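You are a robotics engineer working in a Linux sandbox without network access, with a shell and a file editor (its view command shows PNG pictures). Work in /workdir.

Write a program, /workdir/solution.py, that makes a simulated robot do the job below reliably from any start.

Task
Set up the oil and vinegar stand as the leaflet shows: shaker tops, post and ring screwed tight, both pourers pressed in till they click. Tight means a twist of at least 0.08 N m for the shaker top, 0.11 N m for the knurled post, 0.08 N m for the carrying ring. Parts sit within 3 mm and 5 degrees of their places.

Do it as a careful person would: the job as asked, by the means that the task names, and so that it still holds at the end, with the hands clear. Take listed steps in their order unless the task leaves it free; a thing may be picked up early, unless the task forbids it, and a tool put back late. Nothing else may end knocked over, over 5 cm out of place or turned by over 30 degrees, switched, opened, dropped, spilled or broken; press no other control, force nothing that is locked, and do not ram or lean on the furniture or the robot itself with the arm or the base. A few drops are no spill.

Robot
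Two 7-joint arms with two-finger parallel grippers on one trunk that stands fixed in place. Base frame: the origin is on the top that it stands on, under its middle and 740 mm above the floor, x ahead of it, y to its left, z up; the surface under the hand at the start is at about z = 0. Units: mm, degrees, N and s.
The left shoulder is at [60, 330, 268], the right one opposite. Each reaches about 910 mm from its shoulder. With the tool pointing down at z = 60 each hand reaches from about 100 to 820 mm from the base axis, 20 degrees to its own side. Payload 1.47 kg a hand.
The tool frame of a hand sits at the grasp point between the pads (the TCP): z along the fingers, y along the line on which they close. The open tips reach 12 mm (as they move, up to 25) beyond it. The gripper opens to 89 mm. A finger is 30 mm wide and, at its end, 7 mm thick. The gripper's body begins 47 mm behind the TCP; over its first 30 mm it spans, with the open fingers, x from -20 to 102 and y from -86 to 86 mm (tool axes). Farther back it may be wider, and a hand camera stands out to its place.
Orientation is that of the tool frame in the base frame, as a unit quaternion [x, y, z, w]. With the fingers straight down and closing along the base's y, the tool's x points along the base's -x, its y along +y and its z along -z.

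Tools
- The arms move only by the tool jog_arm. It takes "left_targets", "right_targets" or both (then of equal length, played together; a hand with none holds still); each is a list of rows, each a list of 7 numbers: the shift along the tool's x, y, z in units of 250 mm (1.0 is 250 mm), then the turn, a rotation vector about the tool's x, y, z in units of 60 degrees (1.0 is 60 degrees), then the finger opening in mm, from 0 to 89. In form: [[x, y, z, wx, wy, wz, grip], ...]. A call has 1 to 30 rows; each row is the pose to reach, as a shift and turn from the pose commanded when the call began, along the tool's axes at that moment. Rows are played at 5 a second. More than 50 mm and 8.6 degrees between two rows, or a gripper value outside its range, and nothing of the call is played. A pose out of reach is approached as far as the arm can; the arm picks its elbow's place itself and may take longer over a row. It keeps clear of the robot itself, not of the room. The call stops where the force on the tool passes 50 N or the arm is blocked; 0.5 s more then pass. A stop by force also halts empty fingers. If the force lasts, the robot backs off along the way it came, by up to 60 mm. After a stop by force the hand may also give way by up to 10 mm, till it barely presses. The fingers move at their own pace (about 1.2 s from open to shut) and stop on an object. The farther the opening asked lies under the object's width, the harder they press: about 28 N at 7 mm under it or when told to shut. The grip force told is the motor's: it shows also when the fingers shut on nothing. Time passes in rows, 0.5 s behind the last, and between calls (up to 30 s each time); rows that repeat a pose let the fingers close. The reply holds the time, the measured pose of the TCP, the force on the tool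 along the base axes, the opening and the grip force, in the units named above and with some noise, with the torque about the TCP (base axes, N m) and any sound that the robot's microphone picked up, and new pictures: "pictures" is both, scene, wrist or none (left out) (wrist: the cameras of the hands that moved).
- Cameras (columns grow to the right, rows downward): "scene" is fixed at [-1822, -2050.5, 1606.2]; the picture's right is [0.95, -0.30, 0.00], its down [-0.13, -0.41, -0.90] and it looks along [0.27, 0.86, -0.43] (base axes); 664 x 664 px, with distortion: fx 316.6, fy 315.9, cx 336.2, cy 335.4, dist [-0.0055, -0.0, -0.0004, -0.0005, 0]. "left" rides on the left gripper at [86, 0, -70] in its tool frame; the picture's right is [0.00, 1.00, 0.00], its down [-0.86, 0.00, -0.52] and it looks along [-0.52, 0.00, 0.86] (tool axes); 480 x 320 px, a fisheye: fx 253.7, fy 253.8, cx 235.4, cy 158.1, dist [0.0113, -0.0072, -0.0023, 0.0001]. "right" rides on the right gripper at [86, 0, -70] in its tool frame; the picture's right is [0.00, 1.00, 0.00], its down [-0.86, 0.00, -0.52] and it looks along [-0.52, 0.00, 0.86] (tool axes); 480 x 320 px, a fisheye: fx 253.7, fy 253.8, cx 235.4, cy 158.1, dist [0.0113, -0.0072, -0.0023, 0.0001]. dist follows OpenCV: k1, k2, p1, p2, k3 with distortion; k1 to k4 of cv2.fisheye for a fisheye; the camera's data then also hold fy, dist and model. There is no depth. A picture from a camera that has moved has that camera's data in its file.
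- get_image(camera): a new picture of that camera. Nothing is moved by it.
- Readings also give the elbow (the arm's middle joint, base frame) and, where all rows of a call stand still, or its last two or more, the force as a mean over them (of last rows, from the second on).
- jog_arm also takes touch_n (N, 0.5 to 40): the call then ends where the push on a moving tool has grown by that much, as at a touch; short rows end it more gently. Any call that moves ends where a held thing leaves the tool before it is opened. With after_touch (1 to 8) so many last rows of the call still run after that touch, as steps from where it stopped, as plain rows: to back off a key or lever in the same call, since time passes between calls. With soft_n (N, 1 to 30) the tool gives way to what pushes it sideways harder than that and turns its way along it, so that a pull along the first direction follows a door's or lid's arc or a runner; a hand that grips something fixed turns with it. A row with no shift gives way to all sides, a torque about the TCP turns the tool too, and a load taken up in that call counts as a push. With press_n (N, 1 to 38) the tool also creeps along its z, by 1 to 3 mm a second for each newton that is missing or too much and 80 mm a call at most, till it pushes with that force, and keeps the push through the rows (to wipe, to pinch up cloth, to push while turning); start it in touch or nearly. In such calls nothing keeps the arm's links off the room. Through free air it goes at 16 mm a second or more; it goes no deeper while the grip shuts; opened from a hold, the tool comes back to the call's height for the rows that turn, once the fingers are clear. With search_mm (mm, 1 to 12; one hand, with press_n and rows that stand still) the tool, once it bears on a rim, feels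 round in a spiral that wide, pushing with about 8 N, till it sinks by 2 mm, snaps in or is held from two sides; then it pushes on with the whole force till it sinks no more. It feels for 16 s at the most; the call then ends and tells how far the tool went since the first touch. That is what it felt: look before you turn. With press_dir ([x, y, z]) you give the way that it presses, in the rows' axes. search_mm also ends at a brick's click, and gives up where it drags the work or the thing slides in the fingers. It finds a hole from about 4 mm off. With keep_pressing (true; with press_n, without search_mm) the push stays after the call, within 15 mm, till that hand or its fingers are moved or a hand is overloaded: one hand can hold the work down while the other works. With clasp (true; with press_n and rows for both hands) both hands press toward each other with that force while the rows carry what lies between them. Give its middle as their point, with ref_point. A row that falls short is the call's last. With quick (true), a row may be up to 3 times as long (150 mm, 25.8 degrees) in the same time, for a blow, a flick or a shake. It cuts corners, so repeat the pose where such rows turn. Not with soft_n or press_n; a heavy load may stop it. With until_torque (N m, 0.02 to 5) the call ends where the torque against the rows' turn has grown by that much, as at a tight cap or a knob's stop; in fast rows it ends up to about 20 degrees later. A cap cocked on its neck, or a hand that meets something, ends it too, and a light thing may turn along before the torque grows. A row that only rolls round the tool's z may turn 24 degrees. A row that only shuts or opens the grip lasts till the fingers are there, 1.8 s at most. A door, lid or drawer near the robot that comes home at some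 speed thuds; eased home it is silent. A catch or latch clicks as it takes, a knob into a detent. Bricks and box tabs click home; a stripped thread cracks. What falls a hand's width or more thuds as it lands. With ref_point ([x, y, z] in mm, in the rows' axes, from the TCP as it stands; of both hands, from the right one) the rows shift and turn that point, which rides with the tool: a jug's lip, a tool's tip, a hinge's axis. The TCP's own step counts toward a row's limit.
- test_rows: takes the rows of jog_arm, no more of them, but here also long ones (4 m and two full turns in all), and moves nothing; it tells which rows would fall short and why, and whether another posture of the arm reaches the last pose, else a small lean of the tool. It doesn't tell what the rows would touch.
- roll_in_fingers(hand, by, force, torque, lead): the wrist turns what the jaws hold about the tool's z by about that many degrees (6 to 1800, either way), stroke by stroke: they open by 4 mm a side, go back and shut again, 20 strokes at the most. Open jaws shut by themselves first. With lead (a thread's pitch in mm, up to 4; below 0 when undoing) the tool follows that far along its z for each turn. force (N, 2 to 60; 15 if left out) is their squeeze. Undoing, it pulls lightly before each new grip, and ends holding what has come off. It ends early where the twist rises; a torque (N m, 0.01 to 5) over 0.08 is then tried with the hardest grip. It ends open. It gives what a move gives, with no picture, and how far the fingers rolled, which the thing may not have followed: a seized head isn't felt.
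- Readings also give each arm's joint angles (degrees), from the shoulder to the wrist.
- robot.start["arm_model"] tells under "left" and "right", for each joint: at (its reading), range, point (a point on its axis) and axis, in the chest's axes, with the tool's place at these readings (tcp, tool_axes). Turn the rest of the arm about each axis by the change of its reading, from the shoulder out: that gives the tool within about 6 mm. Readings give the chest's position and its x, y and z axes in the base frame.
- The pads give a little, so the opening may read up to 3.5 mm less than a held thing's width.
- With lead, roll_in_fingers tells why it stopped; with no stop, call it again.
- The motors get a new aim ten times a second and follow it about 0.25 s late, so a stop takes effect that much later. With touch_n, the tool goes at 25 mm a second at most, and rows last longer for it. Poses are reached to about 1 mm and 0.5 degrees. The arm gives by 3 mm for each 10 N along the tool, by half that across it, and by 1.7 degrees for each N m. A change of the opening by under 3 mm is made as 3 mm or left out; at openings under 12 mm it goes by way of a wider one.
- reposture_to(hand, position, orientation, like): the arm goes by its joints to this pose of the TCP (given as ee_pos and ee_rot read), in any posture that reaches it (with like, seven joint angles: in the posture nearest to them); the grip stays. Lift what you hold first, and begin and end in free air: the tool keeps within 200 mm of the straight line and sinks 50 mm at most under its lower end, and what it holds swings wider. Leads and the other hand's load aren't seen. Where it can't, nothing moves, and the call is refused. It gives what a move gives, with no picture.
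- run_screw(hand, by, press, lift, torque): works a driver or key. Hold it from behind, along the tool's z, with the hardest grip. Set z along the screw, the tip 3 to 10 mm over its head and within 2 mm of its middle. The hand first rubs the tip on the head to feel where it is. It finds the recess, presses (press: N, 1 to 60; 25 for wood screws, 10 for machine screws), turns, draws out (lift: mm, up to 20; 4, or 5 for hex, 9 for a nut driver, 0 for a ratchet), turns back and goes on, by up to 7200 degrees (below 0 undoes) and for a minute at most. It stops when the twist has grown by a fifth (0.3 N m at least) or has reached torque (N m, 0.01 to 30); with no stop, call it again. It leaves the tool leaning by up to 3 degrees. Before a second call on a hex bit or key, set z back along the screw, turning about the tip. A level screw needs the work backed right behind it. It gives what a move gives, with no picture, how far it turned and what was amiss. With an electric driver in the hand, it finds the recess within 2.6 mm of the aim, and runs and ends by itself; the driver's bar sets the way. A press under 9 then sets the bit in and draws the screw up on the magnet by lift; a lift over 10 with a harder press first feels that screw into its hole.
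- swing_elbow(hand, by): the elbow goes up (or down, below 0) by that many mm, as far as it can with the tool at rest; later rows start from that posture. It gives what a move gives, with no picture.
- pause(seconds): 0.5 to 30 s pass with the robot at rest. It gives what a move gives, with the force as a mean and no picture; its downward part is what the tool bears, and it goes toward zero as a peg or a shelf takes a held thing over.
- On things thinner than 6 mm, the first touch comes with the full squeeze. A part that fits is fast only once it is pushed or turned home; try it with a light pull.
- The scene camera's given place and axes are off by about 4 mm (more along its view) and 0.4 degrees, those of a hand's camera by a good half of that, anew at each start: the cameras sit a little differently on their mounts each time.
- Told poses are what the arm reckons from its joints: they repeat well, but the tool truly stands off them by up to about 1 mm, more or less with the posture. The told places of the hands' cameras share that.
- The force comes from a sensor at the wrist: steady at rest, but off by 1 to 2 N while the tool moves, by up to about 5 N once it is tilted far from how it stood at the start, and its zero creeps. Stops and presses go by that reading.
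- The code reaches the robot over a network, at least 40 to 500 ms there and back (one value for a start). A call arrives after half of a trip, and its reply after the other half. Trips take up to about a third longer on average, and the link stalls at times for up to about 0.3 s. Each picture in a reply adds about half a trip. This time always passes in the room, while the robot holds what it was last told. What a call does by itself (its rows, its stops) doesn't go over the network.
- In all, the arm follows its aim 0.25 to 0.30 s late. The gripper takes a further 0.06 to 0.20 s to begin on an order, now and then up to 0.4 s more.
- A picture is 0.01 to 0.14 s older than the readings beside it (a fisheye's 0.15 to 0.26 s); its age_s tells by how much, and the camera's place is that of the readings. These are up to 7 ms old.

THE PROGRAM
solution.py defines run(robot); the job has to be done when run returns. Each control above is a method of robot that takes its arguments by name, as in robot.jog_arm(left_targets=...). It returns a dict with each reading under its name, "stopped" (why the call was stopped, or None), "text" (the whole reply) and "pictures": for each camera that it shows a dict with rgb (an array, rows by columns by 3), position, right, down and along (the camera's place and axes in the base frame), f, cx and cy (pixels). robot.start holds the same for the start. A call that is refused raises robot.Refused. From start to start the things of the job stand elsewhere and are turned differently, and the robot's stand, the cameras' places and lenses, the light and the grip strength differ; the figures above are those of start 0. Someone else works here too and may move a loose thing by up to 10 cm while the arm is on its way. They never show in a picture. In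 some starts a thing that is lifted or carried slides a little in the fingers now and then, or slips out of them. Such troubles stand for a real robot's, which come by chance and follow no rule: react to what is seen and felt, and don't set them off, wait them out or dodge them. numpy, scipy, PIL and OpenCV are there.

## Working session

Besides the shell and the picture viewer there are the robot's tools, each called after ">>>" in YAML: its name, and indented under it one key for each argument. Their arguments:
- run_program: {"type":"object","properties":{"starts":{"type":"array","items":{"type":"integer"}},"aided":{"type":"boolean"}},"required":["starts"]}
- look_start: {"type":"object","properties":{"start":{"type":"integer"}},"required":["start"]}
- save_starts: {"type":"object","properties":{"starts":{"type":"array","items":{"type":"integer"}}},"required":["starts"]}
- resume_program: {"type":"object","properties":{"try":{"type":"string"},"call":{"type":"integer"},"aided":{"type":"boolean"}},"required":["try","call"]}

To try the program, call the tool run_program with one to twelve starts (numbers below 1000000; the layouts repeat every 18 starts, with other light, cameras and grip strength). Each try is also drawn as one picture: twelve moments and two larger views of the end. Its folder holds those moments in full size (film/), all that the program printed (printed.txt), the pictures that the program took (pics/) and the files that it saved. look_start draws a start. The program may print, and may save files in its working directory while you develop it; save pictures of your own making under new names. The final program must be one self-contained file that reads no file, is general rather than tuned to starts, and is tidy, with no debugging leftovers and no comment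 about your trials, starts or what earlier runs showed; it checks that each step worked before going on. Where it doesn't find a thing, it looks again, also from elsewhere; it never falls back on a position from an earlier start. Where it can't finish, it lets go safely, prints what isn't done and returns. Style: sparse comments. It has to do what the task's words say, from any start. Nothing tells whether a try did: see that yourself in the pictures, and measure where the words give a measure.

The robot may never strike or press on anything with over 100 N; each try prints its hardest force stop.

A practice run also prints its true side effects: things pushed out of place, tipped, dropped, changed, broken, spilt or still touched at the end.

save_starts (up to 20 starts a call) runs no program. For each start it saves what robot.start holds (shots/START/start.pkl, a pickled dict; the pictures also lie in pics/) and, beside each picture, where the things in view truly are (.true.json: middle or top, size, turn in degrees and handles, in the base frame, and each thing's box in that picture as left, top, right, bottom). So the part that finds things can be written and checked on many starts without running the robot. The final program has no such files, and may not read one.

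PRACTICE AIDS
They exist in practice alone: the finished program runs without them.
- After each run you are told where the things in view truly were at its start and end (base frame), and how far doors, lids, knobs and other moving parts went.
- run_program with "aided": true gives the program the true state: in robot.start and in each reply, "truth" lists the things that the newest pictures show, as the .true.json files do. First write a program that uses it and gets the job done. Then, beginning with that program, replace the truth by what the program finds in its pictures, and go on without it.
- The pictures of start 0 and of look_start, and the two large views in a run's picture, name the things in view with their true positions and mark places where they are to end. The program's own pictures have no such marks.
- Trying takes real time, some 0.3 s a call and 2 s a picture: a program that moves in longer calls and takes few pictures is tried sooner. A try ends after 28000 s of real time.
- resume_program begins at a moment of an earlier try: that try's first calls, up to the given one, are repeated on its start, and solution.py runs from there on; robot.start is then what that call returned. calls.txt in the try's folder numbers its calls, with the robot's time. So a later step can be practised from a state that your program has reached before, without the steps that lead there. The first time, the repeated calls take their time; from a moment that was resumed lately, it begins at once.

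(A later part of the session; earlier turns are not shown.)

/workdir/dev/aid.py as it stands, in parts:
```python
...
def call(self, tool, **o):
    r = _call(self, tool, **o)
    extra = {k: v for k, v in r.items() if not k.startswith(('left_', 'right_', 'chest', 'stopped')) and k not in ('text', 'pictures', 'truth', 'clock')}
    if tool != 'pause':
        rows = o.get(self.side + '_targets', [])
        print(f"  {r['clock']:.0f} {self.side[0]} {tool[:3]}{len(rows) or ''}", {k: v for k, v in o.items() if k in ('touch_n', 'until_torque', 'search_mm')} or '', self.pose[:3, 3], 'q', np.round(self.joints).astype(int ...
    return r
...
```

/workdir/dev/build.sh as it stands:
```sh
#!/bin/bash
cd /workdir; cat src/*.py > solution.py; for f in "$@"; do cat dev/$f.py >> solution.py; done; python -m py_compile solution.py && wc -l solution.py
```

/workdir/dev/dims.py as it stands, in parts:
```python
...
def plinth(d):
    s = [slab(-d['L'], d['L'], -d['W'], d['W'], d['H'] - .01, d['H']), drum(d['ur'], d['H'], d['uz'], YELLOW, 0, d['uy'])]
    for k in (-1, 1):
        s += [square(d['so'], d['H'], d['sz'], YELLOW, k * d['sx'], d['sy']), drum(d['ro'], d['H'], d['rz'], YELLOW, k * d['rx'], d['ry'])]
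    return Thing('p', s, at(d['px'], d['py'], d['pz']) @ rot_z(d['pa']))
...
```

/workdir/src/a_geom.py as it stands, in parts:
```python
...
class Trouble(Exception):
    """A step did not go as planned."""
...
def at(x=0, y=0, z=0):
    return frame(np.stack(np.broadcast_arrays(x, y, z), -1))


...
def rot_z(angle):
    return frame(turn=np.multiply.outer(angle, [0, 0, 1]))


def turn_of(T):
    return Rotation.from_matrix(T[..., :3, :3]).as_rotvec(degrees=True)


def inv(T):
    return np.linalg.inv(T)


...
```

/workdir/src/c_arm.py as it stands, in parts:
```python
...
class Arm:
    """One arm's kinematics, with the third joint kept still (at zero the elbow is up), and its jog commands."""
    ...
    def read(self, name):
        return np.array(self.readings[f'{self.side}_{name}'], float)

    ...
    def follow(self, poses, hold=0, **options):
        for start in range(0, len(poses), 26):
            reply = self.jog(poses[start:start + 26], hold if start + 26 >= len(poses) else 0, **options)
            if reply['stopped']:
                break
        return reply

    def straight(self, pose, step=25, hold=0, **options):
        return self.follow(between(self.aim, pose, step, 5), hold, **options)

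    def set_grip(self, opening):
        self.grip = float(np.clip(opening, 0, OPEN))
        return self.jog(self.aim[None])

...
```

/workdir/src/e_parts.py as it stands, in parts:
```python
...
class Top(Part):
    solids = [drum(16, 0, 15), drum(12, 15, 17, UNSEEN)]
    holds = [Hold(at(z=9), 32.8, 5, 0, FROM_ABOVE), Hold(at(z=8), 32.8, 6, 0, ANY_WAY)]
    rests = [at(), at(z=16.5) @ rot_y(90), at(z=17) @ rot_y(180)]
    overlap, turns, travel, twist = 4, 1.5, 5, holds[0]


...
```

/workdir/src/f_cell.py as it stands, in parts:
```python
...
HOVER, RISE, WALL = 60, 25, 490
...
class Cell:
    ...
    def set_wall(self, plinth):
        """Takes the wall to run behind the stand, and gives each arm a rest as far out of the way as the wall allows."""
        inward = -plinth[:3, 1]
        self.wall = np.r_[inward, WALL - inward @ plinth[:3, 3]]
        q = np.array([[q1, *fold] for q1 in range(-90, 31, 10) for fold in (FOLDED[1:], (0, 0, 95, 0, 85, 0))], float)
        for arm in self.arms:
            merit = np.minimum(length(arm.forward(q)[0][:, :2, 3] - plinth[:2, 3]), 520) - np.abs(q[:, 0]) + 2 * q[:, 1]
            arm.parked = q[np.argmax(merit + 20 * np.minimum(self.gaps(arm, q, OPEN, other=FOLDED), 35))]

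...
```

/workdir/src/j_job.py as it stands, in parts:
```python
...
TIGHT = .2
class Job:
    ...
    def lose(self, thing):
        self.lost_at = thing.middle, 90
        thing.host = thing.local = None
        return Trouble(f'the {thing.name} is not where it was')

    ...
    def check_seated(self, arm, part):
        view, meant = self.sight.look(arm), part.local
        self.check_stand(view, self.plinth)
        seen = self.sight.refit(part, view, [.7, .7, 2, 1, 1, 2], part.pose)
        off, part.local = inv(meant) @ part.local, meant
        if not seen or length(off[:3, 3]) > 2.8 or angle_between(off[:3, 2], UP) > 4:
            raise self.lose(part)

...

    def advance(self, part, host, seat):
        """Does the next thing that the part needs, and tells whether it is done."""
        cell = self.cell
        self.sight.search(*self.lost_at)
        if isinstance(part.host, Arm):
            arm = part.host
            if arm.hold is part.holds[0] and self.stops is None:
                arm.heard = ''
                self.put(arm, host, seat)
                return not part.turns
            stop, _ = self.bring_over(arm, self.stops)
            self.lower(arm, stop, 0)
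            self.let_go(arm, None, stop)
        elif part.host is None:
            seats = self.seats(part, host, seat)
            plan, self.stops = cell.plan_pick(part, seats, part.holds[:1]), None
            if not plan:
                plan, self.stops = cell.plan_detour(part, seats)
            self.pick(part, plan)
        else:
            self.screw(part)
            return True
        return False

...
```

```bash
cd /workdir && grep -n "until_torque" runs/019_start3/printed.txt | cut -c1-200 | head -20; grep -n "fit shaker top" runs/019_start3/printed.txt | cut -c1-200 | head -20; grep -n -i "heard" runs/019_start3/printed.txt | head; ls runs/019_start3 | head -50; grep -rn "torque grew" runs/0*/printed.txt | cut -c1-250 | head -20
```

```text
128:  140 l jog16 {'until_torque': 0.2} [268.2  96.   99.1] q [ 100  -28  -55  157  -33   45 -146] w 32.3 F [-0.4  0.4  4.3] Tz 0.01  {"left joints allow a turn about the tool's z of": [50.0, -350.0]}
132:  153 l jog26 {'until_torque': 0.2} [268.4  96.1  96.4] q [ 77 -20 -30 158 -16  40 -32] w 32.3 F [ 1.  -0.2  1.3] Tz 0.00 stopped in row 22 (left hand): the torque grew by the amount asked; the co
146:  173 l jog26 {'until_torque': 0.2} [268.4  96.3  96.2] q [ 48 -17   0 159   0  38 163] w 32.3 F [-0.3  0.   0.7] Tz 0.00 stopped in row 3 (left hand): the torque grew by the amount asked; the com
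159:  187 l jog26 {'until_torque': 0.2} [268.8  96.4  96.1] q [ 48 -17   0 159   0  38 164] w 32.3 F [-0.2 -0.3  0.3] Tz 0.00 stopped in row 3 (left hand): the torque grew by the amount asked; the com
172:  202 l jog26 {'until_torque': 0.2} [268.9  96.   96.3] q [ 45 -17   3 159   2  38 164] w 32.3 F [0.3 0.  0.6] Tz 0.00 stopped in row 4 (left hand): the torque grew by the amount asked; the comman
185:  217 l jog26 {'until_torque': 0.2} [268.6  96.   96.5] q [ 44 -17   5 159   2  38 160] w 32.3 F [-0.3  0.1  0.6] Tz 0.00 stopped in row 3 (left hand): the torque grew by the amount asked; the com
198:  232 l jog26 {'until_torque': 0.2} [268.4  96.5  96.2] q [ 48 -17   0 159   0  38 163] w 32.3 F [-0.2 -0.1  0.6] Tz -0.01 stopped in row 3 (left hand): the torque grew by the amount asked; the co
213:  255 r jog26 {'until_torque': 0.2} [268.9  93.8  96.2] q [  61   11    3  126   -1   42 -162] w 32.8 F [ 0.2 -0.5 -0.4] Tz 0.00 stopped in row 3 (right hand): the torque grew by the amount asked;
228:  277 l jog26 {'until_torque': 0.2} [269.1  96.   95.9] q [ 45 -17   4 159   2  38 150] w 32.8 F [-0.6  0.   0.3] Tz -0.01 stopped in row 3 (left hand): the torque grew by the amount asked; the co
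242:  297 l jog25 {'until_torque': 0.2} [268.8  95.2  95.7] q [ 49 -17   0 159   0  38 -51] w 32.8 F [-0.5 -0.1  0.7] Tz 0.00 stopped in row 3 (left hand): the torque grew by the amount asked; the com
256:  316 l jog26 {'until_torque': 0.2} [269.3  95.3  96. ] q [ 45 -17   4 159   2  38 135] w 32.3 F [-0.1 -0.2  0.4] Tz 0.00 stopped in row 3 (left hand): the torque grew by the amount asked; the com
269:  333 l jog11 {'until_torque': 0.2} [269.8  95.   95.9] q [ 48 -17   0 158   0  38  29] w 32.8 F [ 0.4 -0.2  0.3] Tz 0.00 stopped in row 3 (left hand): the torque grew by the amount asked; the com
284:  356 r jog13 {'until_torque': 0.2} [268.2  95.9  95.7] q [ 60  12   3 126  -1  42 -91] w 32.3 F [0.2 0.1 0. ] Tz -0.01 stopped in row 4 (right hand): the torque grew by the amount asked; the comm
299:  377 l jog14 {'until_torque': 0.2} [269.3  94.6  95.9] q [ 47 -17   2 158   0  38  55] w 32.3 F [-0.4 -0.2  0.6] Tz -0.01 stopped in row 3 (left hand): the torque grew by the amount asked; the co
312:  394 l jog7 {'until_torque': 0.2} [269.   95.1  95.4] q [ 44 -17   5 158   2  38 152] w 32.8 F [ 0.  -0.1  0.3] Tz -0.01 stopped in row 3 (left hand): the torque grew by the amount asked; the com
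99:    fit shaker top 0.66 moved [-0.2 -1.3  0. ] [0. 0. 0.] truth [212.0, -271.0, 9.0] -120.0 0 err [-0.2 -1.3 -0.5]
108:    fit shaker top 0.7 moved [-0.2 -0.  -0.3] [-0.  -2.3 -0. ] truth [267.0, 96.0, 105.0] -76.0 0 err [ 1.3 -0.1 -0.5]
118:    fit shaker top 0.82 moved [-0.2  0.2 -1.4] [-0.2 -0.9 -0. ] truth [268.0, 95.0, 80.0] -76.0 0 err [ 1.   0.1 -0.4]
124:    fit shaker top 0.65 moved [-0.1  0.5  0. ] [0. 0. 0.] truth [268.0, 95.0, 80.0] -76.0 0 err [0.3 1.1 1.1]
142:    fit shaker top 0.71 moved [0.2 0.1 0. ] [ 0.  0. -0.] truth [269.0, 95.0, 77.0] 103.0 0 err [-0.6  1.4 -0.7]
155:    fit shaker top 0.77 moved [ 0.5 -0.1  0. ] [0. 0. 0.] truth [269.0, 95.0, 77.0] 104.0 0 err [-0.1  1.7 -0.8]
168:    fit shaker top 0.74 moved [ 0.1 -0.   0. ] [ 0.  0. -0.] truth [269.0, 95.0, 77.0] 105.0 0 err [ 0.3  1.3 -0.7]
181:    fit shaker top 0.63 moved [ 0.  -0.3  0. ] [ 0.  0. -0.] truth [269.0, 95.0, 77.0] 105.0 0 err [ 0.3  1.2 -0.7]
194:    fit shaker top 0.85 moved [0.3 0.1 0. ] [0. 0. 0.] truth [269.0, 95.0, 77.0] 105.0 0 err [-0.2  1.  -0.6]
209:    fit shaker top 0.7 moved [0.  0.1 0. ] [ 0.  0. -0.] truth [269.0, 95.0, 77.0] 104.0 0 err [ 0.4 -1.2 -0.9]
224:    fit shaker top 0.73 moved [-0.1 -0.1  0. ] [0. 0. 0.] truth [269.0, 95.0, 77.0] 104.0 0 err [ 0.6  0.6 -1.1]
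238:    fit shaker top 0.68 moved [-0.9 -0.2  0. ] [0. 0. 0.] truth [269.0, 95.0, 77.0] 106.0 0 err [-0.6 -0.  -1.4]
252:    fit shaker top 0.68 moved [0.4 0.1 0. ] [0. 0. 0.] truth [269.0, 95.0, 77.0] 105.0 0 err [ 0.3 -0.  -1.2]
265:    fit shaker top 0.82 moved [0.2 0.5 0. ] [ 0.  0. -0.] truth [269.0, 95.0, 77.0] 105.0 0 err [ 0.2  0.3 -1.4]
280:    fit shaker top 0.77 moved [-0.2 -0.1  0. ] [0. 0. 0.] truth [269.0, 95.0, 77.0] 105.0 0 err [-0.8  0.6 -1.6]
295:    fit shaker top 0.75 moved [ 0.  -0.9  0. ] [ 0.  0. -0.] truth [269.0, 95.0, 77.0] 105.0 0 err [ 0.7 -0.3 -1.3]
308:    fit shaker top 0.76 moved [-0.   0.5  0. ] [0. 0. 0.] truth [269.0, 95.0, 77.0] 105.0 0 err [ 0.2  0.4 -1.3]
calls.txt
film
film.png
pics
printed.txt
solution.py
v001.pkl
v002.pkl
v003.pkl
v004.pkl
v005.pkl
v006.pkl
v007.pkl
v008.pkl
v009.pkl
v010.pkl
v011.pkl
v012.pkl
v013.pkl
v014.pkl
v015.pkl
v016.pkl
v017.pkl
v018.pkl
v019.pkl
v020.pkl
v021.pkl
v022.pkl
v023.pkl
v024.pkl
v025.pkl
v026.pkl
v027.pkl
v028.pkl
v029.pkl
v030.pkl
runs/010_start3/printed.txt:25:25 go [317.2, 50.1, 213.4] z [-0.    0.01 -1.  ] yaw 99.0 w 6.9 27.9 F [0.0, 0.5, -0.2] T [0.0, 0.06, -0.13] stopped in row 16 (right hand): the torque grew by the amount asked; the commanded pose is now the measured on
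runs/010_start3/printed.txt:26:stopped in row 16 (right hand): the torque grew by the amount asked; the commanded pose is now the measured one
runs/011_start3/printed.txt:32:31 go [317.1, 49.2, 214.4] z [ 0. -0. -1.] yaw -90.5 w 7.1 27.2 F [0.0, -0.9, -0.1] T [-0.03, 0.02, 0.23] stopped in row 4 (right hand): the torque grew by the amount asked; the commanded pose is now the measured one  q
runs/019_start3/printed.txt:132:  153 l jog26 {'until_torque': 0.2} [268.4  96.1  96.4] q [ 77 -20 -30 158 -16  40 -32] w 32.3 F [ 1.  -0.2  1.3] Tz 0.00 stopped in row 22 (left hand): the torque grew by the amount asked; the commanded pose is now th
runs/019_start3/printed.txt:146:  173 l jog26 {'until_torque': 0.2} [268.4  96.3  96.2] q [ 48 -17   0 159   0  38 163] w 32.3 F [-0.3  0.   0.7] Tz 0.00 stopped in row 3 (left hand): the torque grew by the amount asked; the commanded pose is now the
runs/019_start3/printed.txt:159:  187 l jog26 {'until_torque': 0.2} [268.8  96.4  96.1] q [ 48 -17   0 159   0  38 164] w 32.3 F [-0.2 -0.3  0.3] Tz 0.00 stopped in row 3 (left hand): the torque grew by the amount asked; the commanded pose is now the
runs/019_start3/printed.txt:172:  202 l jog26 {'until_torque': 0.2} [268.9  96.   96.3] q [ 45 -17   3 159   2  38 164] w 32.3 F [0.3 0.  0.6] Tz 0.00 stopped in row 4 (left hand): the torque grew by the amount asked; the commanded pose is now the me
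runs/019_start3/printed.txt:185:  217 l jog26 {'until_torque': 0.2} [268.6  96.   96.5] q [ 44 -17   5 159   2  38 160] w 32.3 F [-0.3  0.1  0.6] Tz 0.00 stopped in row 3 (left hand): the torque grew by the amount asked; the commanded pose is now the
runs/019_start3/printed.txt:198:  232 l jog26 {'until_torque': 0.2} [268.4  96.5  96.2] q [ 48 -17   0 159   0  38 163] w 32.3 F [-0.2 -0.1  0.6] Tz -0.01 stopped in row 3 (left hand): the torque grew by the amount asked; the commanded pose is now th
runs/019_start3/printed.txt:213:  255 r jog26 {'until_torque': 0.2} [268.9  93.8  96.2] q [  61   11    3  126   -1   42 -162] w 32.8 F [ 0.2 -0.5 -0.4] Tz 0.00 stopped in row 3 (right hand): the torque grew by the amount asked; the commanded pose is
runs/019_start3/printed.txt:228:  277 l jog26 {'until_torque': 0.2} [269.1  96.   95.9] q [ 45 -17   4 159   2  38 150] w 32.8 F [-0.6  0.   0.3] Tz -0.01 stopped in row 3 (left hand): the torque grew by the amount asked; the commanded pose is now th
runs/019_start3/printed.txt:242:  297 l jog25 {'until_torque': 0.2} [268.8  95.2  95.7] q [ 49 -17   0 159   0  38 -51] w 32.8 F [-0.5 -0.1  0.7] Tz 0.00 stopped in row 3 (left hand): the torque grew by the amount asked; the commanded pose is now the
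runs/019_start3/printed.txt:256:  316 l jog26 {'until_torque': 0.2} [269.3  95.3  96. ] q [ 45 -17   4 159   2  38 135] w 32.3 F [-0.1 -0.2  0.4] Tz 0.00 stopped in row 3 (left hand): the torque grew by the amount asked; the commanded pose is now the
runs/019_start3/printed.txt:269:  333 l jog11 {'until_torque': 0.2} [269.8  95.   95.9] q [ 48 -17   0 158   0  38  29] w 32.8 F [ 0.4 -0.2  0.3] Tz 0.00 stopped in row 3 (left hand): the torque grew by the amount asked; the commanded pose is now the
runs/019_start3/printed.txt:284:  356 r jog13 {'until_torque': 0.2} [268.2  95.9  95.7] q [ 60  12   3 126  -1  42 -91] w 32.3 F [0.2 0.1 0. ] Tz -0.01 stopped in row 4 (right hand): the torque grew by the amount asked; the commanded pose is now the 
runs/019_start3/printed.txt:299:  377 l jog14 {'until_torque': 0.2} [269.3  94.6  95.9] q [ 47 -17   2 158   0  38  55] w 32.3 F [-0.4 -0.2  0.6] Tz -0.01 stopped in row 3 (left hand): the torque grew by the amount asked; the commanded pose is now th
runs/019_start3/printed.txt:312:  394 l jog7 {'until_torque': 0.2} [269.   95.1  95.4] q [ 44 -17   5 158   2  38 152] w 32.8 F [ 0.  -0.1  0.3] Tz -0.01 stopped in row 3 (left hand): the torque grew by the amount asked; the commanded pose is now the
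```

```bash
cd /workdir && python -c "
import pickle,glob
for f in sorted(glob.glob('runs/019_start3/v0*.pkl'))[14:]:
    d=pickle.load(open(f,'rb'))
    print(f[-8:],d['why'],[(t['name'],t['centre'],t['yaw']) for t in d['truth'] if ('salt' in t['name'] or 'top' in t['name'] or 'plinth' in t['name']) and t['centre'][2]>15])
print(d['truth'][0])
"; tail -5 runs/019_start3/calls.txt | cut -c1-200; grep -n "until_torque" runs/019_start3/calls.txt | cut -c1-100 | head -3; cat dev/ex.py dev/mk.sh
```

```text
v015.pkl bring_over [('salt shaker', [269.0, 95.0, 49.0], 179.0), ('shaker top', [267.0, 96.0, 105.0], -76.0), ('marble plinth', [305.0, 50.0, 20.0], -90.0)]
v016.pkl check_seated [('salt shaker', [268.0, 95.0, 49.0], 180.0), ('shaker top', [268.0, 95.0, 80.0], -76.0), ('marble plinth', [305.0, 50.0, 20.0], -90.0)]
v017.pkl screw [('salt shaker', [268.0, 95.0, 49.0], 180.0), ('shaker top', [268.0, 95.0, 80.0], -76.0), ('marble plinth', [305.0, 50.0, 20.0], -90.0)]
v018.pkl screw [('salt shaker', [269.0, 95.0, 49.0], 179.0), ('shaker top', [269.0, 95.0, 77.0], 103.0), ('marble plinth', [305.0, 50.0, 20.0], -90.0)]
v019.pkl screw [('salt shaker', [269.0, 95.0, 49.0], 180.0), ('shaker top', [269.0, 95.0, 77.0], 104.0), ('marble plinth', [305.0, 50.0, 20.0], -90.0)]
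v020.pkl screw [('salt shaker', [269.0, 95.0, 49.0], -179.0), ('shaker top', [269.0, 95.0, 77.0], 105.0), ('marble plinth', [305.0, 50.0, 20.0], -90.0)]
v021.pkl screw [('salt shaker', [269.0, 95.0, 49.0], -179.0), ('shaker top', [269.0, 95.0, 77.0], 105.0), ('marble plinth', [305.0, 50.0, 20.0], -90.0)]
v022.pkl screw [('salt shaker', [269.0, 95.0, 49.0], -179.0), ('shaker top', [269.0, 95.0, 77.0], 105.0), ('marble plinth', [305.0, 50.0, 20.0], -90.0)]
v023.pkl screw [('salt shaker', [269.0, 95.0, 49.0], -180.0), ('shaker top', [269.0, 95.0, 77.0], 104.0), ('marble plinth', [305.0, 50.0, 20.0], -90.0)]
v024.pkl screw [('salt shaker', [269.0, 95.0, 49.0], -180.0), ('shaker top', [269.0, 95.0, 77.0], 104.0), ('marble plinth', [305.0, 50.0, 20.0], -90.0)]
v025.pkl screw [('salt shaker', [269.0, 95.0, 49.0], -178.0), ('shaker top', [269.0, 95.0, 77.0], 106.0), ('marble plinth', [305.0, 50.0, 20.0], -90.0)]
v026.pkl screw [('salt shaker', [269.0, 95.0, 49.0], -179.0), ('shaker top', [269.0, 95.0, 77.0], 105.0), ('marble plinth', [305.0, 50.0, 20.0], -90.0)]
v027.pkl screw [('salt shaker', [269.0, 95.0, 49.0], -179.0), ('shaker top', [269.0, 95.0, 77.0], 105.0), ('marble plinth', [305.0, 50.0, 20.0], -90.0)]
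v028.pkl screw [('salt shaker', [269.0, 95.0, 49.0], -179.0), ('shaker top', [269.0, 95.0, 77.0], 105.0), ('marble plinth', [305.0, 50.0, 20.0], -90.0)]
v029.pkl screw [('salt shaker', [269.0, 95.0, 49.0], -179.0), ('shaker top', [269.0, 95.0, 77.0], 105.0), ('marble plinth', [305.0, 50.0, 20.0], -90.0)]
v030.pkl screw [('salt shaker', [269.0, 95.0, 49.0], -179.0), ('shaker top', [269.0, 95.0, 77.0], 105.0), ('marble plinth', [305.0, 50.0, 20.0], -90.0)]
{'name': 'salt shaker', 'centre': [269.0, 95.0, 49.0], 'size': [34.0, 34.0, 57.0], 'yaw': -179.0, 'tilt': 0, 'foot_top_z': [20.0, 77.0]}
294 398.3 s pause
295 399.9 s pause
296 402.1 s reposture_to
297 404.4 s reposture_to
298 405.8 s reposture_to
class X(Bot):
    def __init__(s, robot):
        super().__init__(robot)
        s.K = {h: Kin(ST3, h) for h in ('left', 'right')}
        s.cmd = {h: s.pose(h) for h in ('left', 'right')}
    def rep(s, h, tag, r):
        L = s.last
        extra = {k: v for k, v in r.items() if not k.startswith(('left_', 'right_', 'chest', 'left joints', 'right joints')) and k not in ('text', 'pictures', 'truth', 'clock', 'stopped') and not k.startswith('stopped')}
        R = s.pose(h)[1]
        print(s.n, tag, L[h + '_ee_pos'], 'z', np.round(R[:, 2], 3), 'yaw %.1f' % np.degrees(np.arctan2(-R[0, 1], R[1, 1])), 'w', L[h + '_width'], L[h + '_finger_force'], 'F', L[h + '_wrist_force'], 'T', L[h + '_wrist_torque'], (r['stopped'] or '')[:110], extra or '', 'q', np.round(L[h + '_joint angles']).astype(int), 't', L['clock'])
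    def rp(s, h, p, R):
        q, ok = s.K[h].solve(p, R)
        r = s.call('reposture_to', hand=h, position=list(map(float, p)), orientation=list(Rot.from_matrix(R).as_quat()), like=list(q[0]))
        s.cmd[h] = (np.array(p, float), R); s.rep(h, 'rp', r)
    def go(s, h, p=None, R=None, grip=None, step=40., astep=8., hold=0, d=None, tag='go', **kw):
        p0, R0 = s.cmd[h]
        p = p0 if p is None else np.asarray(p, float); R = R0 if R is None else R
        if d is not None: p = p + d
        if grip is not None: s.grip[h] = float(grip)
        dd = R0.T @ (p - p0); w = Rot.from_matrix(R0.T @ R).as_rotvec(degrees=True)
        n = max(1, int(np.ceil(max(np.linalg.norm(dd) / step, np.linalg.norm(w) / astep))))
        rows = [[*(dd * k / n / 250), *(w * k / n / 60), s.grip[h]] for k in range(1, n + 1)]
        rows += [rows[-1]] * hold
        r = s.call('jog_arm', **{h + '_targets': [[float(x) for x in a] for a in rows]}, **{'pictures': 'none', **kw})
        s.cmd[h] = s.pose(h) if r['stopped'] or 'press_n' in kw or 'soft_n' in kw else (p, R)
        s.rep(h, tag, r)
        return r
    def roll(s, h, **kw):
        r = s.call('roll_in_fingers', hand=h, **kw); s.cmd[h] = s.pose(h); s.grip[h] = s.last[h + '_width']; s.rep(h, 'roll %s' % kw, r); return r
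    def snap(s, h, name, show=()):
        r = s.call('get_image', camera=h); p = r['pictures'][h]
        p['tcp'] = s.pose(h)
        pickle.dump(p, open(name + '.pkl', 'wb')); cv2.imwrite(name + '.png', p['rgb'][..., ::-1])
        for t in r.get('truth', []):
            if any(k in t['name'] for k in show): print('   ', name, t['name'], t['centre'], t['yaw'], t['tilt'], t['foot_top_z'])
    def see(s, h, target, dist, az, el):
        R = down(az, -(90 - el - 31.1))
        c = np.asarray(target, float) - R @ np.array([-0.5165, 0, 0.8564]) * dist
        return c - R @ CAM_P, R
ST3 = pickle.load(open('/workdir/shots/3/start.pkl', 'rb'))
def lying(az, tilt):
    """part frame: z along its axis, y level, x upward-ish"""
    z = np.array([np.cos(np.radians(az)) * np.sin(np.radians(tilt)), np.sin(np.radians(az)) * np.sin(np.radians(tilt)), np.cos(np.radians(tilt))])
    y = unit(np.cross(z, [0, 0, 1])); return np.stack([np.cross(y, z), y, z], 1)
def tipd(w): return 12 + np.sqrt(55**2 - (35.465 - (89 - w) / 2)**2) - 42.04
#!/bin/bash
cd /workdir/dev; cat "$@" > /workdir/solution.py
```

```bash
cd /workdir && awk '$2>130 && $2<160' runs/019_start3/calls.txt; cat dev/base.py | head -30; sed -n 1,12p dev/kin.py
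```

```text
101 131.2 s reposture_to
102 132.2 s pause
103 132.3 s get_image
104 133.4 s jog_arm
105 135.2 s jog_arm
106 136.3 s jog_arm
107 140.1 s jog_arm
108 141.7 s jog_arm
109 145.5 s jog_arm
110 146.8 s jog_arm
111 153.4 s jog_arm
112 154.5 s jog_arm
113 155.7 s jog_arm
114 157.3 s pause
115 158.8 s pause
116 159.6 s jog_arm
import numpy as np, cv2, time, pickle
from scipy.spatial.transform import Rotation as Rot
np.set_printoptions(precision=2, suppress=True, linewidth=200)
CAM_P = np.array([86., 0, -70])
def unit(v):
    v = np.asarray(v, float); return v / np.linalg.norm(v)
def Rz(a): return Rot.from_euler('z', a, degrees=True).as_matrix()
def Ry(a): return Rot.from_euler('y', a, degrees=True).as_matrix()
def Rx(a): return Rot.from_euler('x', a, degrees=True).as_matrix()
DOWN = np.diag([-1., 1, -1])
def down(yaw, pitch=0):
    return Rz(yaw) @ DOWN @ Ry(pitch)
class Bot:
    def __init__(s, robot):
        s.r = robot; s.last = robot.start; s.grip = {h: robot.start[h + '_width'] for h in ('left', 'right')}
        s.grip = {h: 89. if g > 86 else g for h, g in s.grip.items()}
        s.n = 0
    def pose(s, h):
        return np.array(s.last[h + '_ee_pos'], float), Rot.from_quat(s.last[h + '_ee_rot']).as_matrix()
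    def call(s, name, **kw):
        r = getattr(s.r, name)(**kw)
        if 'left_ee_pos' in r or 'right_ee_pos' in r:
            s.last = {**s.last, **r}
        s.n += 1
        return r
    def move(s, h, p=None, R=None, grip=None, step=45., astep=8., verbose=True, hold=0, **kw):
        p0, R0 = s.pose(h)
        p = p0 if p is None else np.asarray(p, float); R = R0 if R is None else R
        if grip is not None: s.grip[h] = float(grip)
        while True:
def skew(a):
    return np.array([[0, -a[2], a[1]], [a[2], 0, -a[0]], [-a[1], a[0], 0]])

class Kin:
    def __init__(s, start, h):
        m = start['arm_model'][h]
        C = np.array(start['chest axes'], float).T; c = np.array(start['chest position'], float)
        s.q0 = np.array(m['at']); s.lim = np.array(m['range'])
        s.pt = np.array(m['point']) @ C.T + c
        s.ax = np.array([unit(a) for a in m['axis']]) @ C.T
        s.tcp = C @ m['tcp'] + c
        s.R = C @ np.array(m['tool_axes']).T
```

```bash
cd /workdir && cat > dev/t4.py <<'EOF'

def run(robot):
    import pickle
    rd = dict(pickle.load(open('/workdir/shots/3/start.pkl', 'rb'))); rd.update(robot.start)
    arm = Arm(robot, 'left', rd); arm.grip = 0
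    def truth():
        r = robot.get_image(camera='left')
        return [(t['name'][:6], t['centre'], t['yaw']) for t in r['truth'] if ('salt' in t['name'] or 'top' in t['name'] or 'plinth' in t['name']) and t['centre'][2] > 15]
    def turn(by, step, lim):
        a = arm.aim
        r = arm.follow(a @ rot_z(np.arange(1, int(abs(by) / step) + 1) * step * np.sign(by)), until_torque=lim)
        print(by, lim, 'turned %.1f' % turn_of(inv(a) @ arm.pose)[2], 'T', arm.read('wrist_torque'), 'F', arm.read('wrist_force'), (r['stopped'] or '')[:60], r.get('heard'), truth())
    print(truth())
    for lim in (.05, .08, .12, .16, .2, .25, .3, .4):
        turn(-12, 1, lim)
    for lim in (.2, .2, .3, .4, .5, .6, .8, 1.):
        turn(50, 2, lim)
EOF
cat src/a_geom.py src/b_shapes.py src/c_arm.py dev/t4.py > solution.py
```

```text
(no output)
```

>>> resume_program:
  try: "019_start3"
  call: 111
  aided: true

```text
start 3: the program crashed; ended at 207 s after 32 calls; force stops 0; side effects: ladoxydo pepper top is still touched; picture: runs/020_start3/film.png
truly, at the start (base frame, mm): salt shaker middle [440.0, -34.0, 29.0], turned 135.0 degrees; pepper shaker middle [413.0, 78.0, 29.0], turned 157.0 degrees; oil bottle middle [339.0, 270.0, 58.0], turned 158.0 degrees; vinegar bottle middle [395.0, 381.0, 58.0], turned -55.0 degrees; shaker top middle [126.0, -165.0, 9.0], turned -25.0 degrees; shaker top middle [212.0, -271.0, 9.0], turned -120.0 degrees; knurled post middle [358.0, -142.0, 75.0], turned -94.0 degrees; carrying ring middle [172.0, -12.0, 7.0], turned 73.0 degrees; pourer middle [542.0, -191.0, 11.0], turned -102.0 degrees; pourer middle [210.0, -130.0, 11.0], turned 128.0 degrees; fittings block middle [353.0, -202.0, 10.0],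 turned -94.0 degrees; marble plinth middle [305.0, 50.0, 20.0], turned -90.0 degrees; leaflet middle [636.0, 133.0, 133.0], turned -92.0 degrees
truly, at the end (base frame, mm): salt shaker middle [269.0, 95.0, 49.0], turned 178.0 degrees; pepper shaker middle [269.0, 6.0, 49.0], turned 179.0 degrees; oil bottle middle [339.0, 270.0, 58.0], turned 158.0 degrees; vinegar bottle middle [395.0, 381.0, 58.0], turned -55.0 degrees; shaker top middle [126.0, -165.0, 9.0], turned -25.0 degrees; shaker top middle [269.0, 95.0, 77.0], turned 101.0 degrees; knurled post middle [358.0, -142.0, 75.0], turned -94.0 degrees; carrying ring middle [172.0, -12.0, 7.0], turned 73.0 degrees; pourer middle [542.0, -191.0, 11.0], turned -102.0 degrees; pourer middle [210.0, -130.0, 11.0], turned 128.0 degrees; marble plinth middle [305.0, 50.0, 20.0], turned -90.0 degrees; fittings block middle [353.0, -202.0, 10.0], turned -94.0 degrees; leaflet middle [636.0, 133.0, 133.0], turned -92.0 degrees; water glass middle [695.0, -470.0, 45.0], turned -65.0 degrees
179.0), ('shaker', [269.0, 96.0, 77.0], 155.0), ('marble', [305.0, 50.0, 20.0], -90.0)]
-12 0.4 turned -12.0 T [-0.02  0.04 -0.01] F [ 0.1 -0.2  0.3]  None [('salt s', [269.0, 95.0, 49.0], -179.0), ('shaker', [269.0, 95.0, 77.0], 167.0), ('marble', [305.0, 50.0, 20.0], -90.0)]
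50 0.2 turned 49.8 T [ 0.02 -0.02  0.07] F [-0.1 -0.2  0.3]  None [('salt s', [269.0, 95.0, 49.0], 178.0), ('shaker', [269.0, 95.0, 77.0], 117.0), ('marble', [305.0, 50.0, 20.0], -90.0)]
50 0.2 turned 16.6 T [ 0.01  0.04 -0.01] F [ 0.5 -0.1  0.4] stopped in row 10 (left hand): the torque grew by the amount None [('salt s', [269.0, 95.0, 49.0], 179.0), ('shaker', [269.0, 95.0, 77.0], 102.0), ('marble', [305.0, 50.0, 20.0], -90.0)]
50 0.3 turned 1.1 T [0. 0. 0.] F [0.1 0.1 0.2] stopped in row 3 (left hand): the torque grew by the amount  None [('salt s', [269.0, 95.0, 49.0], 179.0), ('shaker', [269.0, 95.0, 77.0], 102.0), ('marble', [305.0, 50.0, 20.0], -90.0)]
50 0.4 turned 1.4 T [ 0.02 -0.01 -0.01] F [-0.1 -0.1  0.4] stopped in row 3 (left hand): the torque grew by the amount  None [('salt s', [269.0, 95.0, 49.0], 179.0), ('shaker', [269.0, 95.0, 77.0], 103.0), ('marble', [305.0, 50.0, 20.0], -90.0)]
50 0.5 turned 49.5 T [-0.02 -0.06  0.2 ] F [ 1.6 -1.5  0.4]  None [('salt s', [269.0, 95.0, 49.0], 178.0), ('shaker', [269.0, 95.0, 77.0], 101.0), ('marble', [305.0, 50.0, 20.0], -90.0)]
50 0.6 turned 49.1 T [-0.07  0.04  0.32] F [ 0.5 -1.1  0.4]  None [('salt s', [269.0, 95.0, 49.0], 178.0), ('shaker', [269.0, 95.0, 77.0], 101.0), ('marble', [305.0, 50.0, 20.0], -90.0)]
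50 0.8 turned 49.3 T [ 0.01 -0.03  0.41] F [-0.4  0.5  0.3]  None [('salt s', [269.0, 95.0, 49.0], 178.0), ('shaker', [269.0, 95.0, 77.0], 101.0), ('marble', [305.0, 50.0, 20.0], -90.0)]
Traceback (most recent call last):
  File "solution.py", line 432, in run
    turn(50, 2, lim)
    ~~~~^^^^^^^^^^^^
  File "solution.py", line 426, in turn
    r = arm.follow(a @ rot_z(np.arange(1, int(abs(by) / step) + 1) * step * np.sign(by)), until_torque=lim)
  File "solution.py", line 395, in follow
    reply = self.jog(poses[start:start + 26], hold if start + 26 >= len(poses) else 0, **options)
  File "solution.py", line 390, in jog
    raise Trouble(reply['stopped'] or 'out of reach')
<run_path>.Trouble: out of reach
```

```bash
cd /workdir && head -12 runs/020_start3/printed.txt | cut -c1-260
```

```text
[('salt s', [269.0, 96.0, 49.0], 179.0), ('shaker', [269.0, 96.0, 77.0], 103.0), ('marble', [305.0, 50.0, 20.0], -90.0)]
-12 0.05 turned -2.6 T [-0.03 -0.01 -0.05] F [ 0.3 -0.2  0.5] stopped in row 4 (left hand): the torque grew by the amount  None [('salt s', [269.0, 95.0, 49.0], -178.0), ('shaker', [269.0, 96.0, 77.0], 106.0), ('marble', [305.0, 50.0, 20.0], -90.0)]
-12 0.08 turned -0.5 T [-0.01 -0.02  0.  ] F [-0.3 -0.2  0.7] stopped in row 2 (left hand): the torque grew by the amount  None [('salt s', [269.0, 95.0, 49.0], -179.0), ('shaker', [269.0, 96.0, 77.0], 106.0), ('marble', [305.0, 50.0, 20.0], -90.0)]
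-12 0.12 turned -1.3 T [-0.02  0.01  0.  ] F [-0.1  0.   0.6] stopped in row 4 (left hand): the torque grew by the amount  None [('salt s', [269.0, 95.0, 49.0], -179.0), ('shaker', [269.0, 96.0, 77.0], 107.0), ('marble', [305.0, 50.0, 20.0], -90.0)]
-12 0.16 turned -11.5 T [ 0.02  0.   -0.1 ] F [ 0.  -0.1  0.6]  None [('salt s', [269.0, 95.0, 49.0], -178.0), ('shaker', [269.0, 96.0, 77.0], 119.0), ('marble', [305.0, 50.0, 20.0], -90.0)]
-12 0.2 turned -12.0 T [-0.01  0.01 -0.02] F [-0.1 -0.2  0.6]  None [('salt s', [269.0, 95.0, 49.0], -178.0), ('shaker', [269.0, 95.0, 77.0], 131.0), ('marble', [305.0, 50.0, 20.0], -90.0)]
-12 0.25 turned -11.8 T [-0.1   0.06 -0.02] F [-1.7 -1.4  0.7]  None [('salt s', [269.0, 95.0, 49.0], -178.0), ('shaker', [269.0, 96.0, 77.0], 143.0), ('marble', [305.0, 50.0, 20.0], -90.0)]
-12 0.3 turned -11.8 T [-0.13  0.1  -0.02] F [-1.5 -1.8  0.6]  None [('salt s', [269.0, 95.0, 49.0], -179.0), ('shaker', [269.0, 96.0, 77.0], 155.0), ('marble', [305.0, 50.0, 20.0], -90.0)]
-12 0.4 turned -12.0 T [-0.02  0.04 -0.01] F [ 0.1 -0.2  0.3]  None [('salt s', [269.0, 95.0, 49.0], -179.0), ('shaker', [269.0, 95.0, 77.0], 167.0), ('marble', [305.0, 50.0, 20.0], -90.0)]
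50 0.2 turned 49.8 T [ 0.02 -0.02  0.07] F [-0.1 -0.2  0.3]  None [('salt s', [269.0, 95.0, 49.0], 178.0), ('shaker', [269.0, 95.0, 77.0], 117.0), ('marble', [305.0, 50.0, 20.0], -90.0)]
50 0.2 turned 16.6 T [ 0.01  0.04 -0.01] F [ 0.5 -0.1  0.4] stopped in row 10 (left hand): the torque grew by the amount None [('salt s', [269.0, 95.0, 49.0], 179.0), ('shaker', [269.0, 95.0, 77.0], 102.0), ('marble', [305.0, 50.0, 20.0], -90.0)]
50 0.3 turned 1.1 T [0. 0. 0.] F [0.1 0.1 0.2] stopped in row 3 (left hand): the torque grew by the amount  None [('salt s', [269.0, 95.0, 49.0], 179.0), ('shaker', [269.0, 95.0, 77.0], 102.0), ('marble', [305.0, 50.0, 20.0], -90.0)]
```

```bash
cd /workdir && python - <<'EOF'
import re
p='src/j_job.py'; s=open(p).read()
old=s[s.index("        while True:\n            zero, idle"):s.index("    def advance")]
new='''        if ring and not part.turned:
            grip, roll = self.square_up(arm, part, grip, roll, rolls)
        while True:
            zero, idle = arm.read('wrist_force'), arm.read('wrist_torque')[2]
            arm.set_grip(0)
            if abs(arm.width - hold.width) > 3.5:
                raise self.lose(part)
            grip = at(*.1 * (arm.read('wrist_force') - zero) * [1, 1, 0]) @ grip
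            span = rolls[-1] - roll
            fast = np.clip(total - 60 - part.turned, 0, span)
            angles = np.r_[np.linspace(0, fast, int(fast / 22) + 2), np.linspace(fast, span, int((span - fast) / 4) + 2)]
            angles = np.unique(angles)[1:]
            sunk = (np.minimum(part.turned + angles, total) - min(part.turned, total)) * part.travel / total
            reply = arm.follow(grip @ rot_z(roll + angles) @ at(z=sunk), until_torque=TIGHT)
            tight = reply['stopped'] or arm.read('wrist_torque')[2] - idle > .8 * TIGHT
            done = (turn_of(inv(grip @ rot_z(roll)) @ arm.pose)[2] + 10) % 360 - 10
            sunk = np.interp(done, angles, sunk)
            part.turned += done
            part.local = part.local @ rot_z(-done) @ at(z=-sunk)
            grip = grip @ at(z=sunk)
            arm.set_grip(opening)
            if tight or part.turned > total + 400:
                break
            end, roll = roll + done, (rolls[0] + (roll + done - rolls[0]) % 180 if ring else rolls[0])
            arm.follow(grip @ rot_z(np.linspace(end, roll, int((end - roll) / 22) + 2)[1:]))
        arm.straight(arm.aim @ at(z=-HOVER))
        print('screwed', part.name, part.turned, tight)
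        if not tight or part.turned < total - 100:
            raise Trouble(f'the {part.name} is not tight')
        self.check_seated(arm, part)

    def square_up(self, arm, ring, grip, roll, rolls):
        """The ring ends as it stood when the thread took it, so it is lifted a little and turned in line with the stand."""
        skew = (turn_of(inv(self.plinth.pose) @ ring.pose)[2] + 90) % 180 - 90
        turn = min((a for a in (skew, skew - 180, skew + 180) if rolls[0] <= roll + a < rolls[-1]), key=abs, default=0)
        if abs(turn) > 1:
            arm.set_grip(0)
            arm.straight(arm.aim @ at(z=-3))
            arm.straight(arm.aim @ rot_z(turn))
            arm.straight(arm.aim @ at(z=4), step=1, touch_n=3)
            ring.local = ring.local @ rot_z(-turn)
        return grip, roll + turn

'''
s=s.replace(old,new); open(p,'w').write(s)
p='src/f_cell.py'; s=open(p).read()
s=s.replace("(0, 0, 95, 0, 85, 0))]","(-14, 0, 88, 0, 106, 0))]"); open(p,'w').write(s)
p='src/e_parts.py'; s=open(p).read()
s=s.replace("overlap, turns, travel, twist = 4, 1.5, 5, holds[0]","overlap, turns, travel, twist = 5, 1.5, 3.5, holds[0]"); open(p,'w').write(s)
p='dev/aid.py'; s=open(p).read()
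s=s.replace("('left_', 'right_', 'chest', 'stopped')","('left_', 'right_', 'chest', 'stopped', 'left joints', 'right joints')").replace("(r['stopped'] or '')[:120]","(r['stopped'] or '').replace('stopped in ', '')[:75]"); open(p,'w').write(s)
EOF
sed -n 1,19p dev/world.py; cat dev/feas.py | head -40; dev/build.sh aid truthpose aid_detect
```

```text
exec(open('/workdir/dev/load.py').read()); exec(open('/workdir/dev/cam.py').read())
exec(open('/workdir/dev/truthpose.py').read())
def layout(s):
    out = []
    for t in truth(s % 18) + truth(s % 18 + 18):
        if not any(o['name'] == t['name'] and length(np.subtract(o['centre'], t['centre'])) < 10 for o in out): out.append(t)
    return out
def make(name):
    for k, c in (('shaker top', Top), ('shaker', Shaker), ('bottle', Bottle), ('post', Post), ('ring', Ring), ('pourer', Pourer)):
        if k in name: return c(name)
    for k, c in (('plinth', PLINTH), ('block', BLOCK), ('leaflet', LEAFLET)):
        if k in name: return Thing(name, c)
def cell_for(s):
    st = pickle.load(open(f'/workdir/shots/{s}/start.pkl', 'rb'))
    c = Cell(type('R', (), dict(start=st, Refused=Exception)))
    for t in layout(s):
        th = make(t['name'])
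        if th: th.pose = true_pose(t); c.things.append(th)
    return c
exec(open('/workdir/dev/world.py').read())
for s in map(int, sys.argv[1:]):
    c = cell_for(s); N = lambda k: [t for t in c.things if k in t.name]
    pl = N('plinth')[0]; P = pl.pose
    def setq(a, q): c.readings[a.side + '_joint angles'] = list(q)
    worst = 1e3; things = c.things; nowall = c.wall; c.set_wall(P); realwall = c.wall
    for a in c.arms:
        c.wall = nowall; c.things = []; c.floor = 280
        if a.pose[2, 3] < 330: setq(a, a.joints + a.solve(at(z=330 - a.pose[2, 3]) @ a.pose, a.joints)[0][0] - a.joints)
        path = c.route(a, FOLDED); c.wall = realwall; c.things = things; c.floor = 0
        worst = min(worst, min(c.gaps(a, np.linspace(u, v, 30), OPEN).min() for u, v in zip(path, path[1:]))); setq(a, FOLDED)
    print(s, 'initial gap', round(worst), 'rests', [a.parked[:2].tolist() for a in c.arms])
    if os.environ.get('INIT'): continue
    for a in c.arms: setq(a, a.parked)
    tops, pours = N('shaker top'), N('pourer')
    steps = [(N('salt'), at(*SQUARE_SEATS[0], 20)), (N('pepper'), at(*SQUARE_SEATS[1], 20)), (tops[:1], at(*SQUARE_SEATS[0], 68)), (tops[1:], at(*SQUARE_SEATS[1], 68)),
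             (N('post'), at(*STUD, 20)), (N('ring'), at(*STUD, 150)), (N('oil'), at(*ROUND_SEATS[0], 20)), (N('vinegar'), at(*ROUND_SEATS[1], 20)),
             (pours[:1], at(*ROUND_SEATS[0], 120)), (pours[1:], at(*ROUND_SEATS[1], 120))]
    for parts, seat in steps:
        if not parts: print('   missing'); continue
        part = parts[0]; seat = P @ seat; t0 = time.time()
        seats = seat @ rot_z(part.spins); msg = f'   {part.name:15s}'
        for leg in range(3):
            plan, goal = c.plan_pick(part, seats, part.holds[:1]), seats
            try:
                if plan is None: plan, goal = c.plan_detour(part, seats); msg += f' DETOUR to {goal[0, :3, 3]} hold {[h is plan.hold for h in part.holds].index(True)}'
                a = plan.arm; o = c.other(a); setq(o, o.parked); a.grip = plan.opening; held = inv(part.pose) @ plan.pose
                msg += f' {a.side:5s} cost {plan.cost:5.1f} tilt {angle_between(plan.pose[:3, 2], [0, 0, -1]):3.0f} open +{plan.opening - plan.hold.width:.0f}'
                n1 = len(c.route(a, plan.joints)); setq(a, a.solve(plan.pose @ at(z=-45), plan.joints)[0][0]); a.load, a.in_hand, a.grip = part, inv(held), plan.hold.width
                pp = c.plan_place(a, part, goal, held, plan.hold)
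                n2 = len(c.route(a, pp.joints)); msg += f' place {pp.cost:5.1f} nodes {n1} {n2} q {np.round(pp.joints).astype(int)}'
                a.load = None; part.pose = pp.pose @ inv(held); setq(a, a.solve(pp.pose @ at(z=-60), pp.joints)[0][0])
            except Trouble as e: msg += ' ' + str(e); a.load = None; setq(a, a.parked); break
            if goal is seats: break
        part.pose = seat
        if part.turns:
            h = part.holds[0]; w = 44 if isinstance(part, Ring) else h.width
            r = c.plan_strokes(seat @ h.spot @ at(z=25 - h.depth) @ pointing_down(0), w + 12)
            msg += f' strokes {r[1].side} {r[2][-1] - r[2][0]:.0f}' if r else ' NO STROKES'
        print(msg, f'{time.time() - t0:.1f}s')
1227 solution.py
```

>>> run_program:
  starts: [3]
  aided: true

```text
start 3: the program ran to its end; ended at 500 s after 350 calls; force stops 0; side effects: ladoxydo handle is still touched; picture: runs/021_start3/film.png
truly, at the start (base frame, mm): salt shaker middle [440.0, -34.0, 29.0], turned 135.0 degrees; pepper shaker middle [413.0, 78.0, 29.0], turned 157.0 degrees; oil bottle middle [339.0, 270.0, 58.0], turned 158.0 degrees; vinegar bottle middle [395.0, 381.0, 58.0], turned -55.0 degrees; shaker top middle [126.0, -165.0, 9.0], turned -25.0 degrees; shaker top middle [212.0, -271.0, 9.0], turned -120.0 degrees; knurled post middle [358.0, -142.0, 75.0], turned -94.0 degrees; carrying ring middle [172.0, -12.0, 7.0], turned 73.0 degrees; pourer middle [542.0, -191.0, 11.0], turned -102.0 degrees; pourer middle [210.0, -130.0, 11.0], turned 128.0 degrees; fittings block middle [353.0, -202.0, 10.0], turned -94.0 degrees; marble plinth middle [305.0, 50.0, 20.0], turned -90.0 degrees; leaflet middle [636.0,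 133.0, 133.0], turned -92.0 degrees
truly, at the end (base frame, mm): salt shaker middle [296.0, 91.0, 49.0], turned 180.0 degrees; pepper shaker middle [295.0, 1.0, 49.0], turned 180.0 degrees; oil bottle middle [339.0, 270.0, 58.0], turned 158.0 degrees; vinegar bottle middle [395.0, 381.0, 58.0], turned -55.0 degrees; shaker top middle [295.0, 1.0, 77.0], turned -135.0 degrees; shaker top middle [296.0, 91.0, 77.0], turned 104.0 degrees; knurled post middle [343.0, 45.0, 90.0], turned -146.0 degrees; carrying ring middle [327.0, 554.0, 470.0], turned 130.0 degrees; pourer middle [542.0, -191.0, 11.0], turned -102.0 degrees; pourer middle [210.0, -130.0, 11.0], turned 128.0 degrees
4 -0.7] Tz 0.00  
  458 l jog3  [343.6  50.4 201.1] q [  11   25    0  118   58  106 -152] w 40.7 F [0.1 0.4 1.3] Tz -0.03  
  459 l jog11 {'touch_n': 5} [343.4  50.3 200.9] q [  11   25    0  118   58  106 -152] w 40.7 F [0.3 0.1 0.3] Tz -0.01 row 3 (left hand): the force on the tool changed by as much as was asked; t 
  463 l jog3 {'search_mm': 4} [346.5  53.5 194.6] q [  10   26    0  118   58  107 -153] w 40.7 F [ 0.6 -0.2  0.3] Tz -0.01 row 3 (left hand): it sank and bears again, or is held from two sides; the  {'the left tool went since the first touch': [3.3, 3.5, -5.9]}
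the carrying ring does not go in
  466 l jog2  [346.4  53.1 220.5] q [  10   23    0  118   59  108 -150] w 40.7 F [ 0.5  0.5 -0.8] Tz 0.01  
  469 l rep  [333.6  54.9 216.3] q [   9   -8   -1  159   94   83 -154] w 40.7 F [ 0.  -0.1 -0.3] Tz 0.00  
VIEW 49 bring_over left cpu 11
    fit carrying ring 0.34 moved [ 0.3  1.4 -1.9] [-0.8 -0.2 -0. ] truth [334.0, 40.0, 200.0] -3.0 4 err [-0.4  3.1  5.8]
    fit plinth 0.92 moved [7.8 1.6 0. ] [0.  0.  1.1] truth [330.0, 44.0, 20.0] -91.0 0 err [-0.8 -1.4 -0.9]
    fit knurled post 0.46 moved [0.2 0.1 0. ] [ 0.  0. -0.] truth [342.0, 44.0, 90.0] -147.0 0 err [-0.3 -0.8 -1.3]
  471 l jog1  [342.1  57.1 210.6] q [   9   -6   -1  158   94   83 -155] w 40.7 F [ 0.2 -0.1 -0.1] Tz -0.02  
  472 l jog3  [341.6  56.8 200.4] q [   9   -3   -1  158   94   83 -157] w 40.7 F [-0.8  0.1  0.7] Tz -0.04  
  473 l jog11 {'touch_n': 5} [341.6  57.  200.3] q [   8   -3   -1  158   94   83 -157] w 40.7 F [-0.2  0.3  0.9] Tz -0.04 row 3 (left hand): the force on the tool changed by as much as was asked; t 
  488 l jog3 {'search_mm': 4} [340.3  59.9 197.7] q [   8   -4   -1  160   97   83 -160] w 40.7 F [ 3.2 -1.8 -1.1] Tz 0.01 row 3 (left hand): it sank and bears again, or is held from two sides; the  {'the left tool went since the first touch': [-1.3, 2.6, -2.2]}
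the carrying ring does not go in
  491 l jog2  [339.9  60.2 223.6] q [   8  -10   -1  161   96   82 -154] w 40.7 F [ 0.2  0.  -0.4] Tz -0.03  
giving up at carrying ring
  494 l rep  [407.3 157.4 301.1] q [  -5  -12   -4  137   64   89 -103] w 40.7 F [ 0.1 -0.1  0. ] Tz 0.00  
  496 l rep  [426.7 347.  365. ] q [-20 -13  -4 112  32  98 -51] w 40.7 F [-0.1  0.1  0.1] Tz 0.02  
  498 l rep  [338.6 564.  487.3] q [-39 -14  -1  88   0 106   0] w 40.7 F [0.  0.3 0. ] Tz 0.01  
  500 r rep  [ 401.7 -455.3  487.3] q [-18 -14  -2  88   0 106   0] w 32.1 F [-0.2  0.2 -0.4] Tz 0.00  
cpu 11.630029151999999
```

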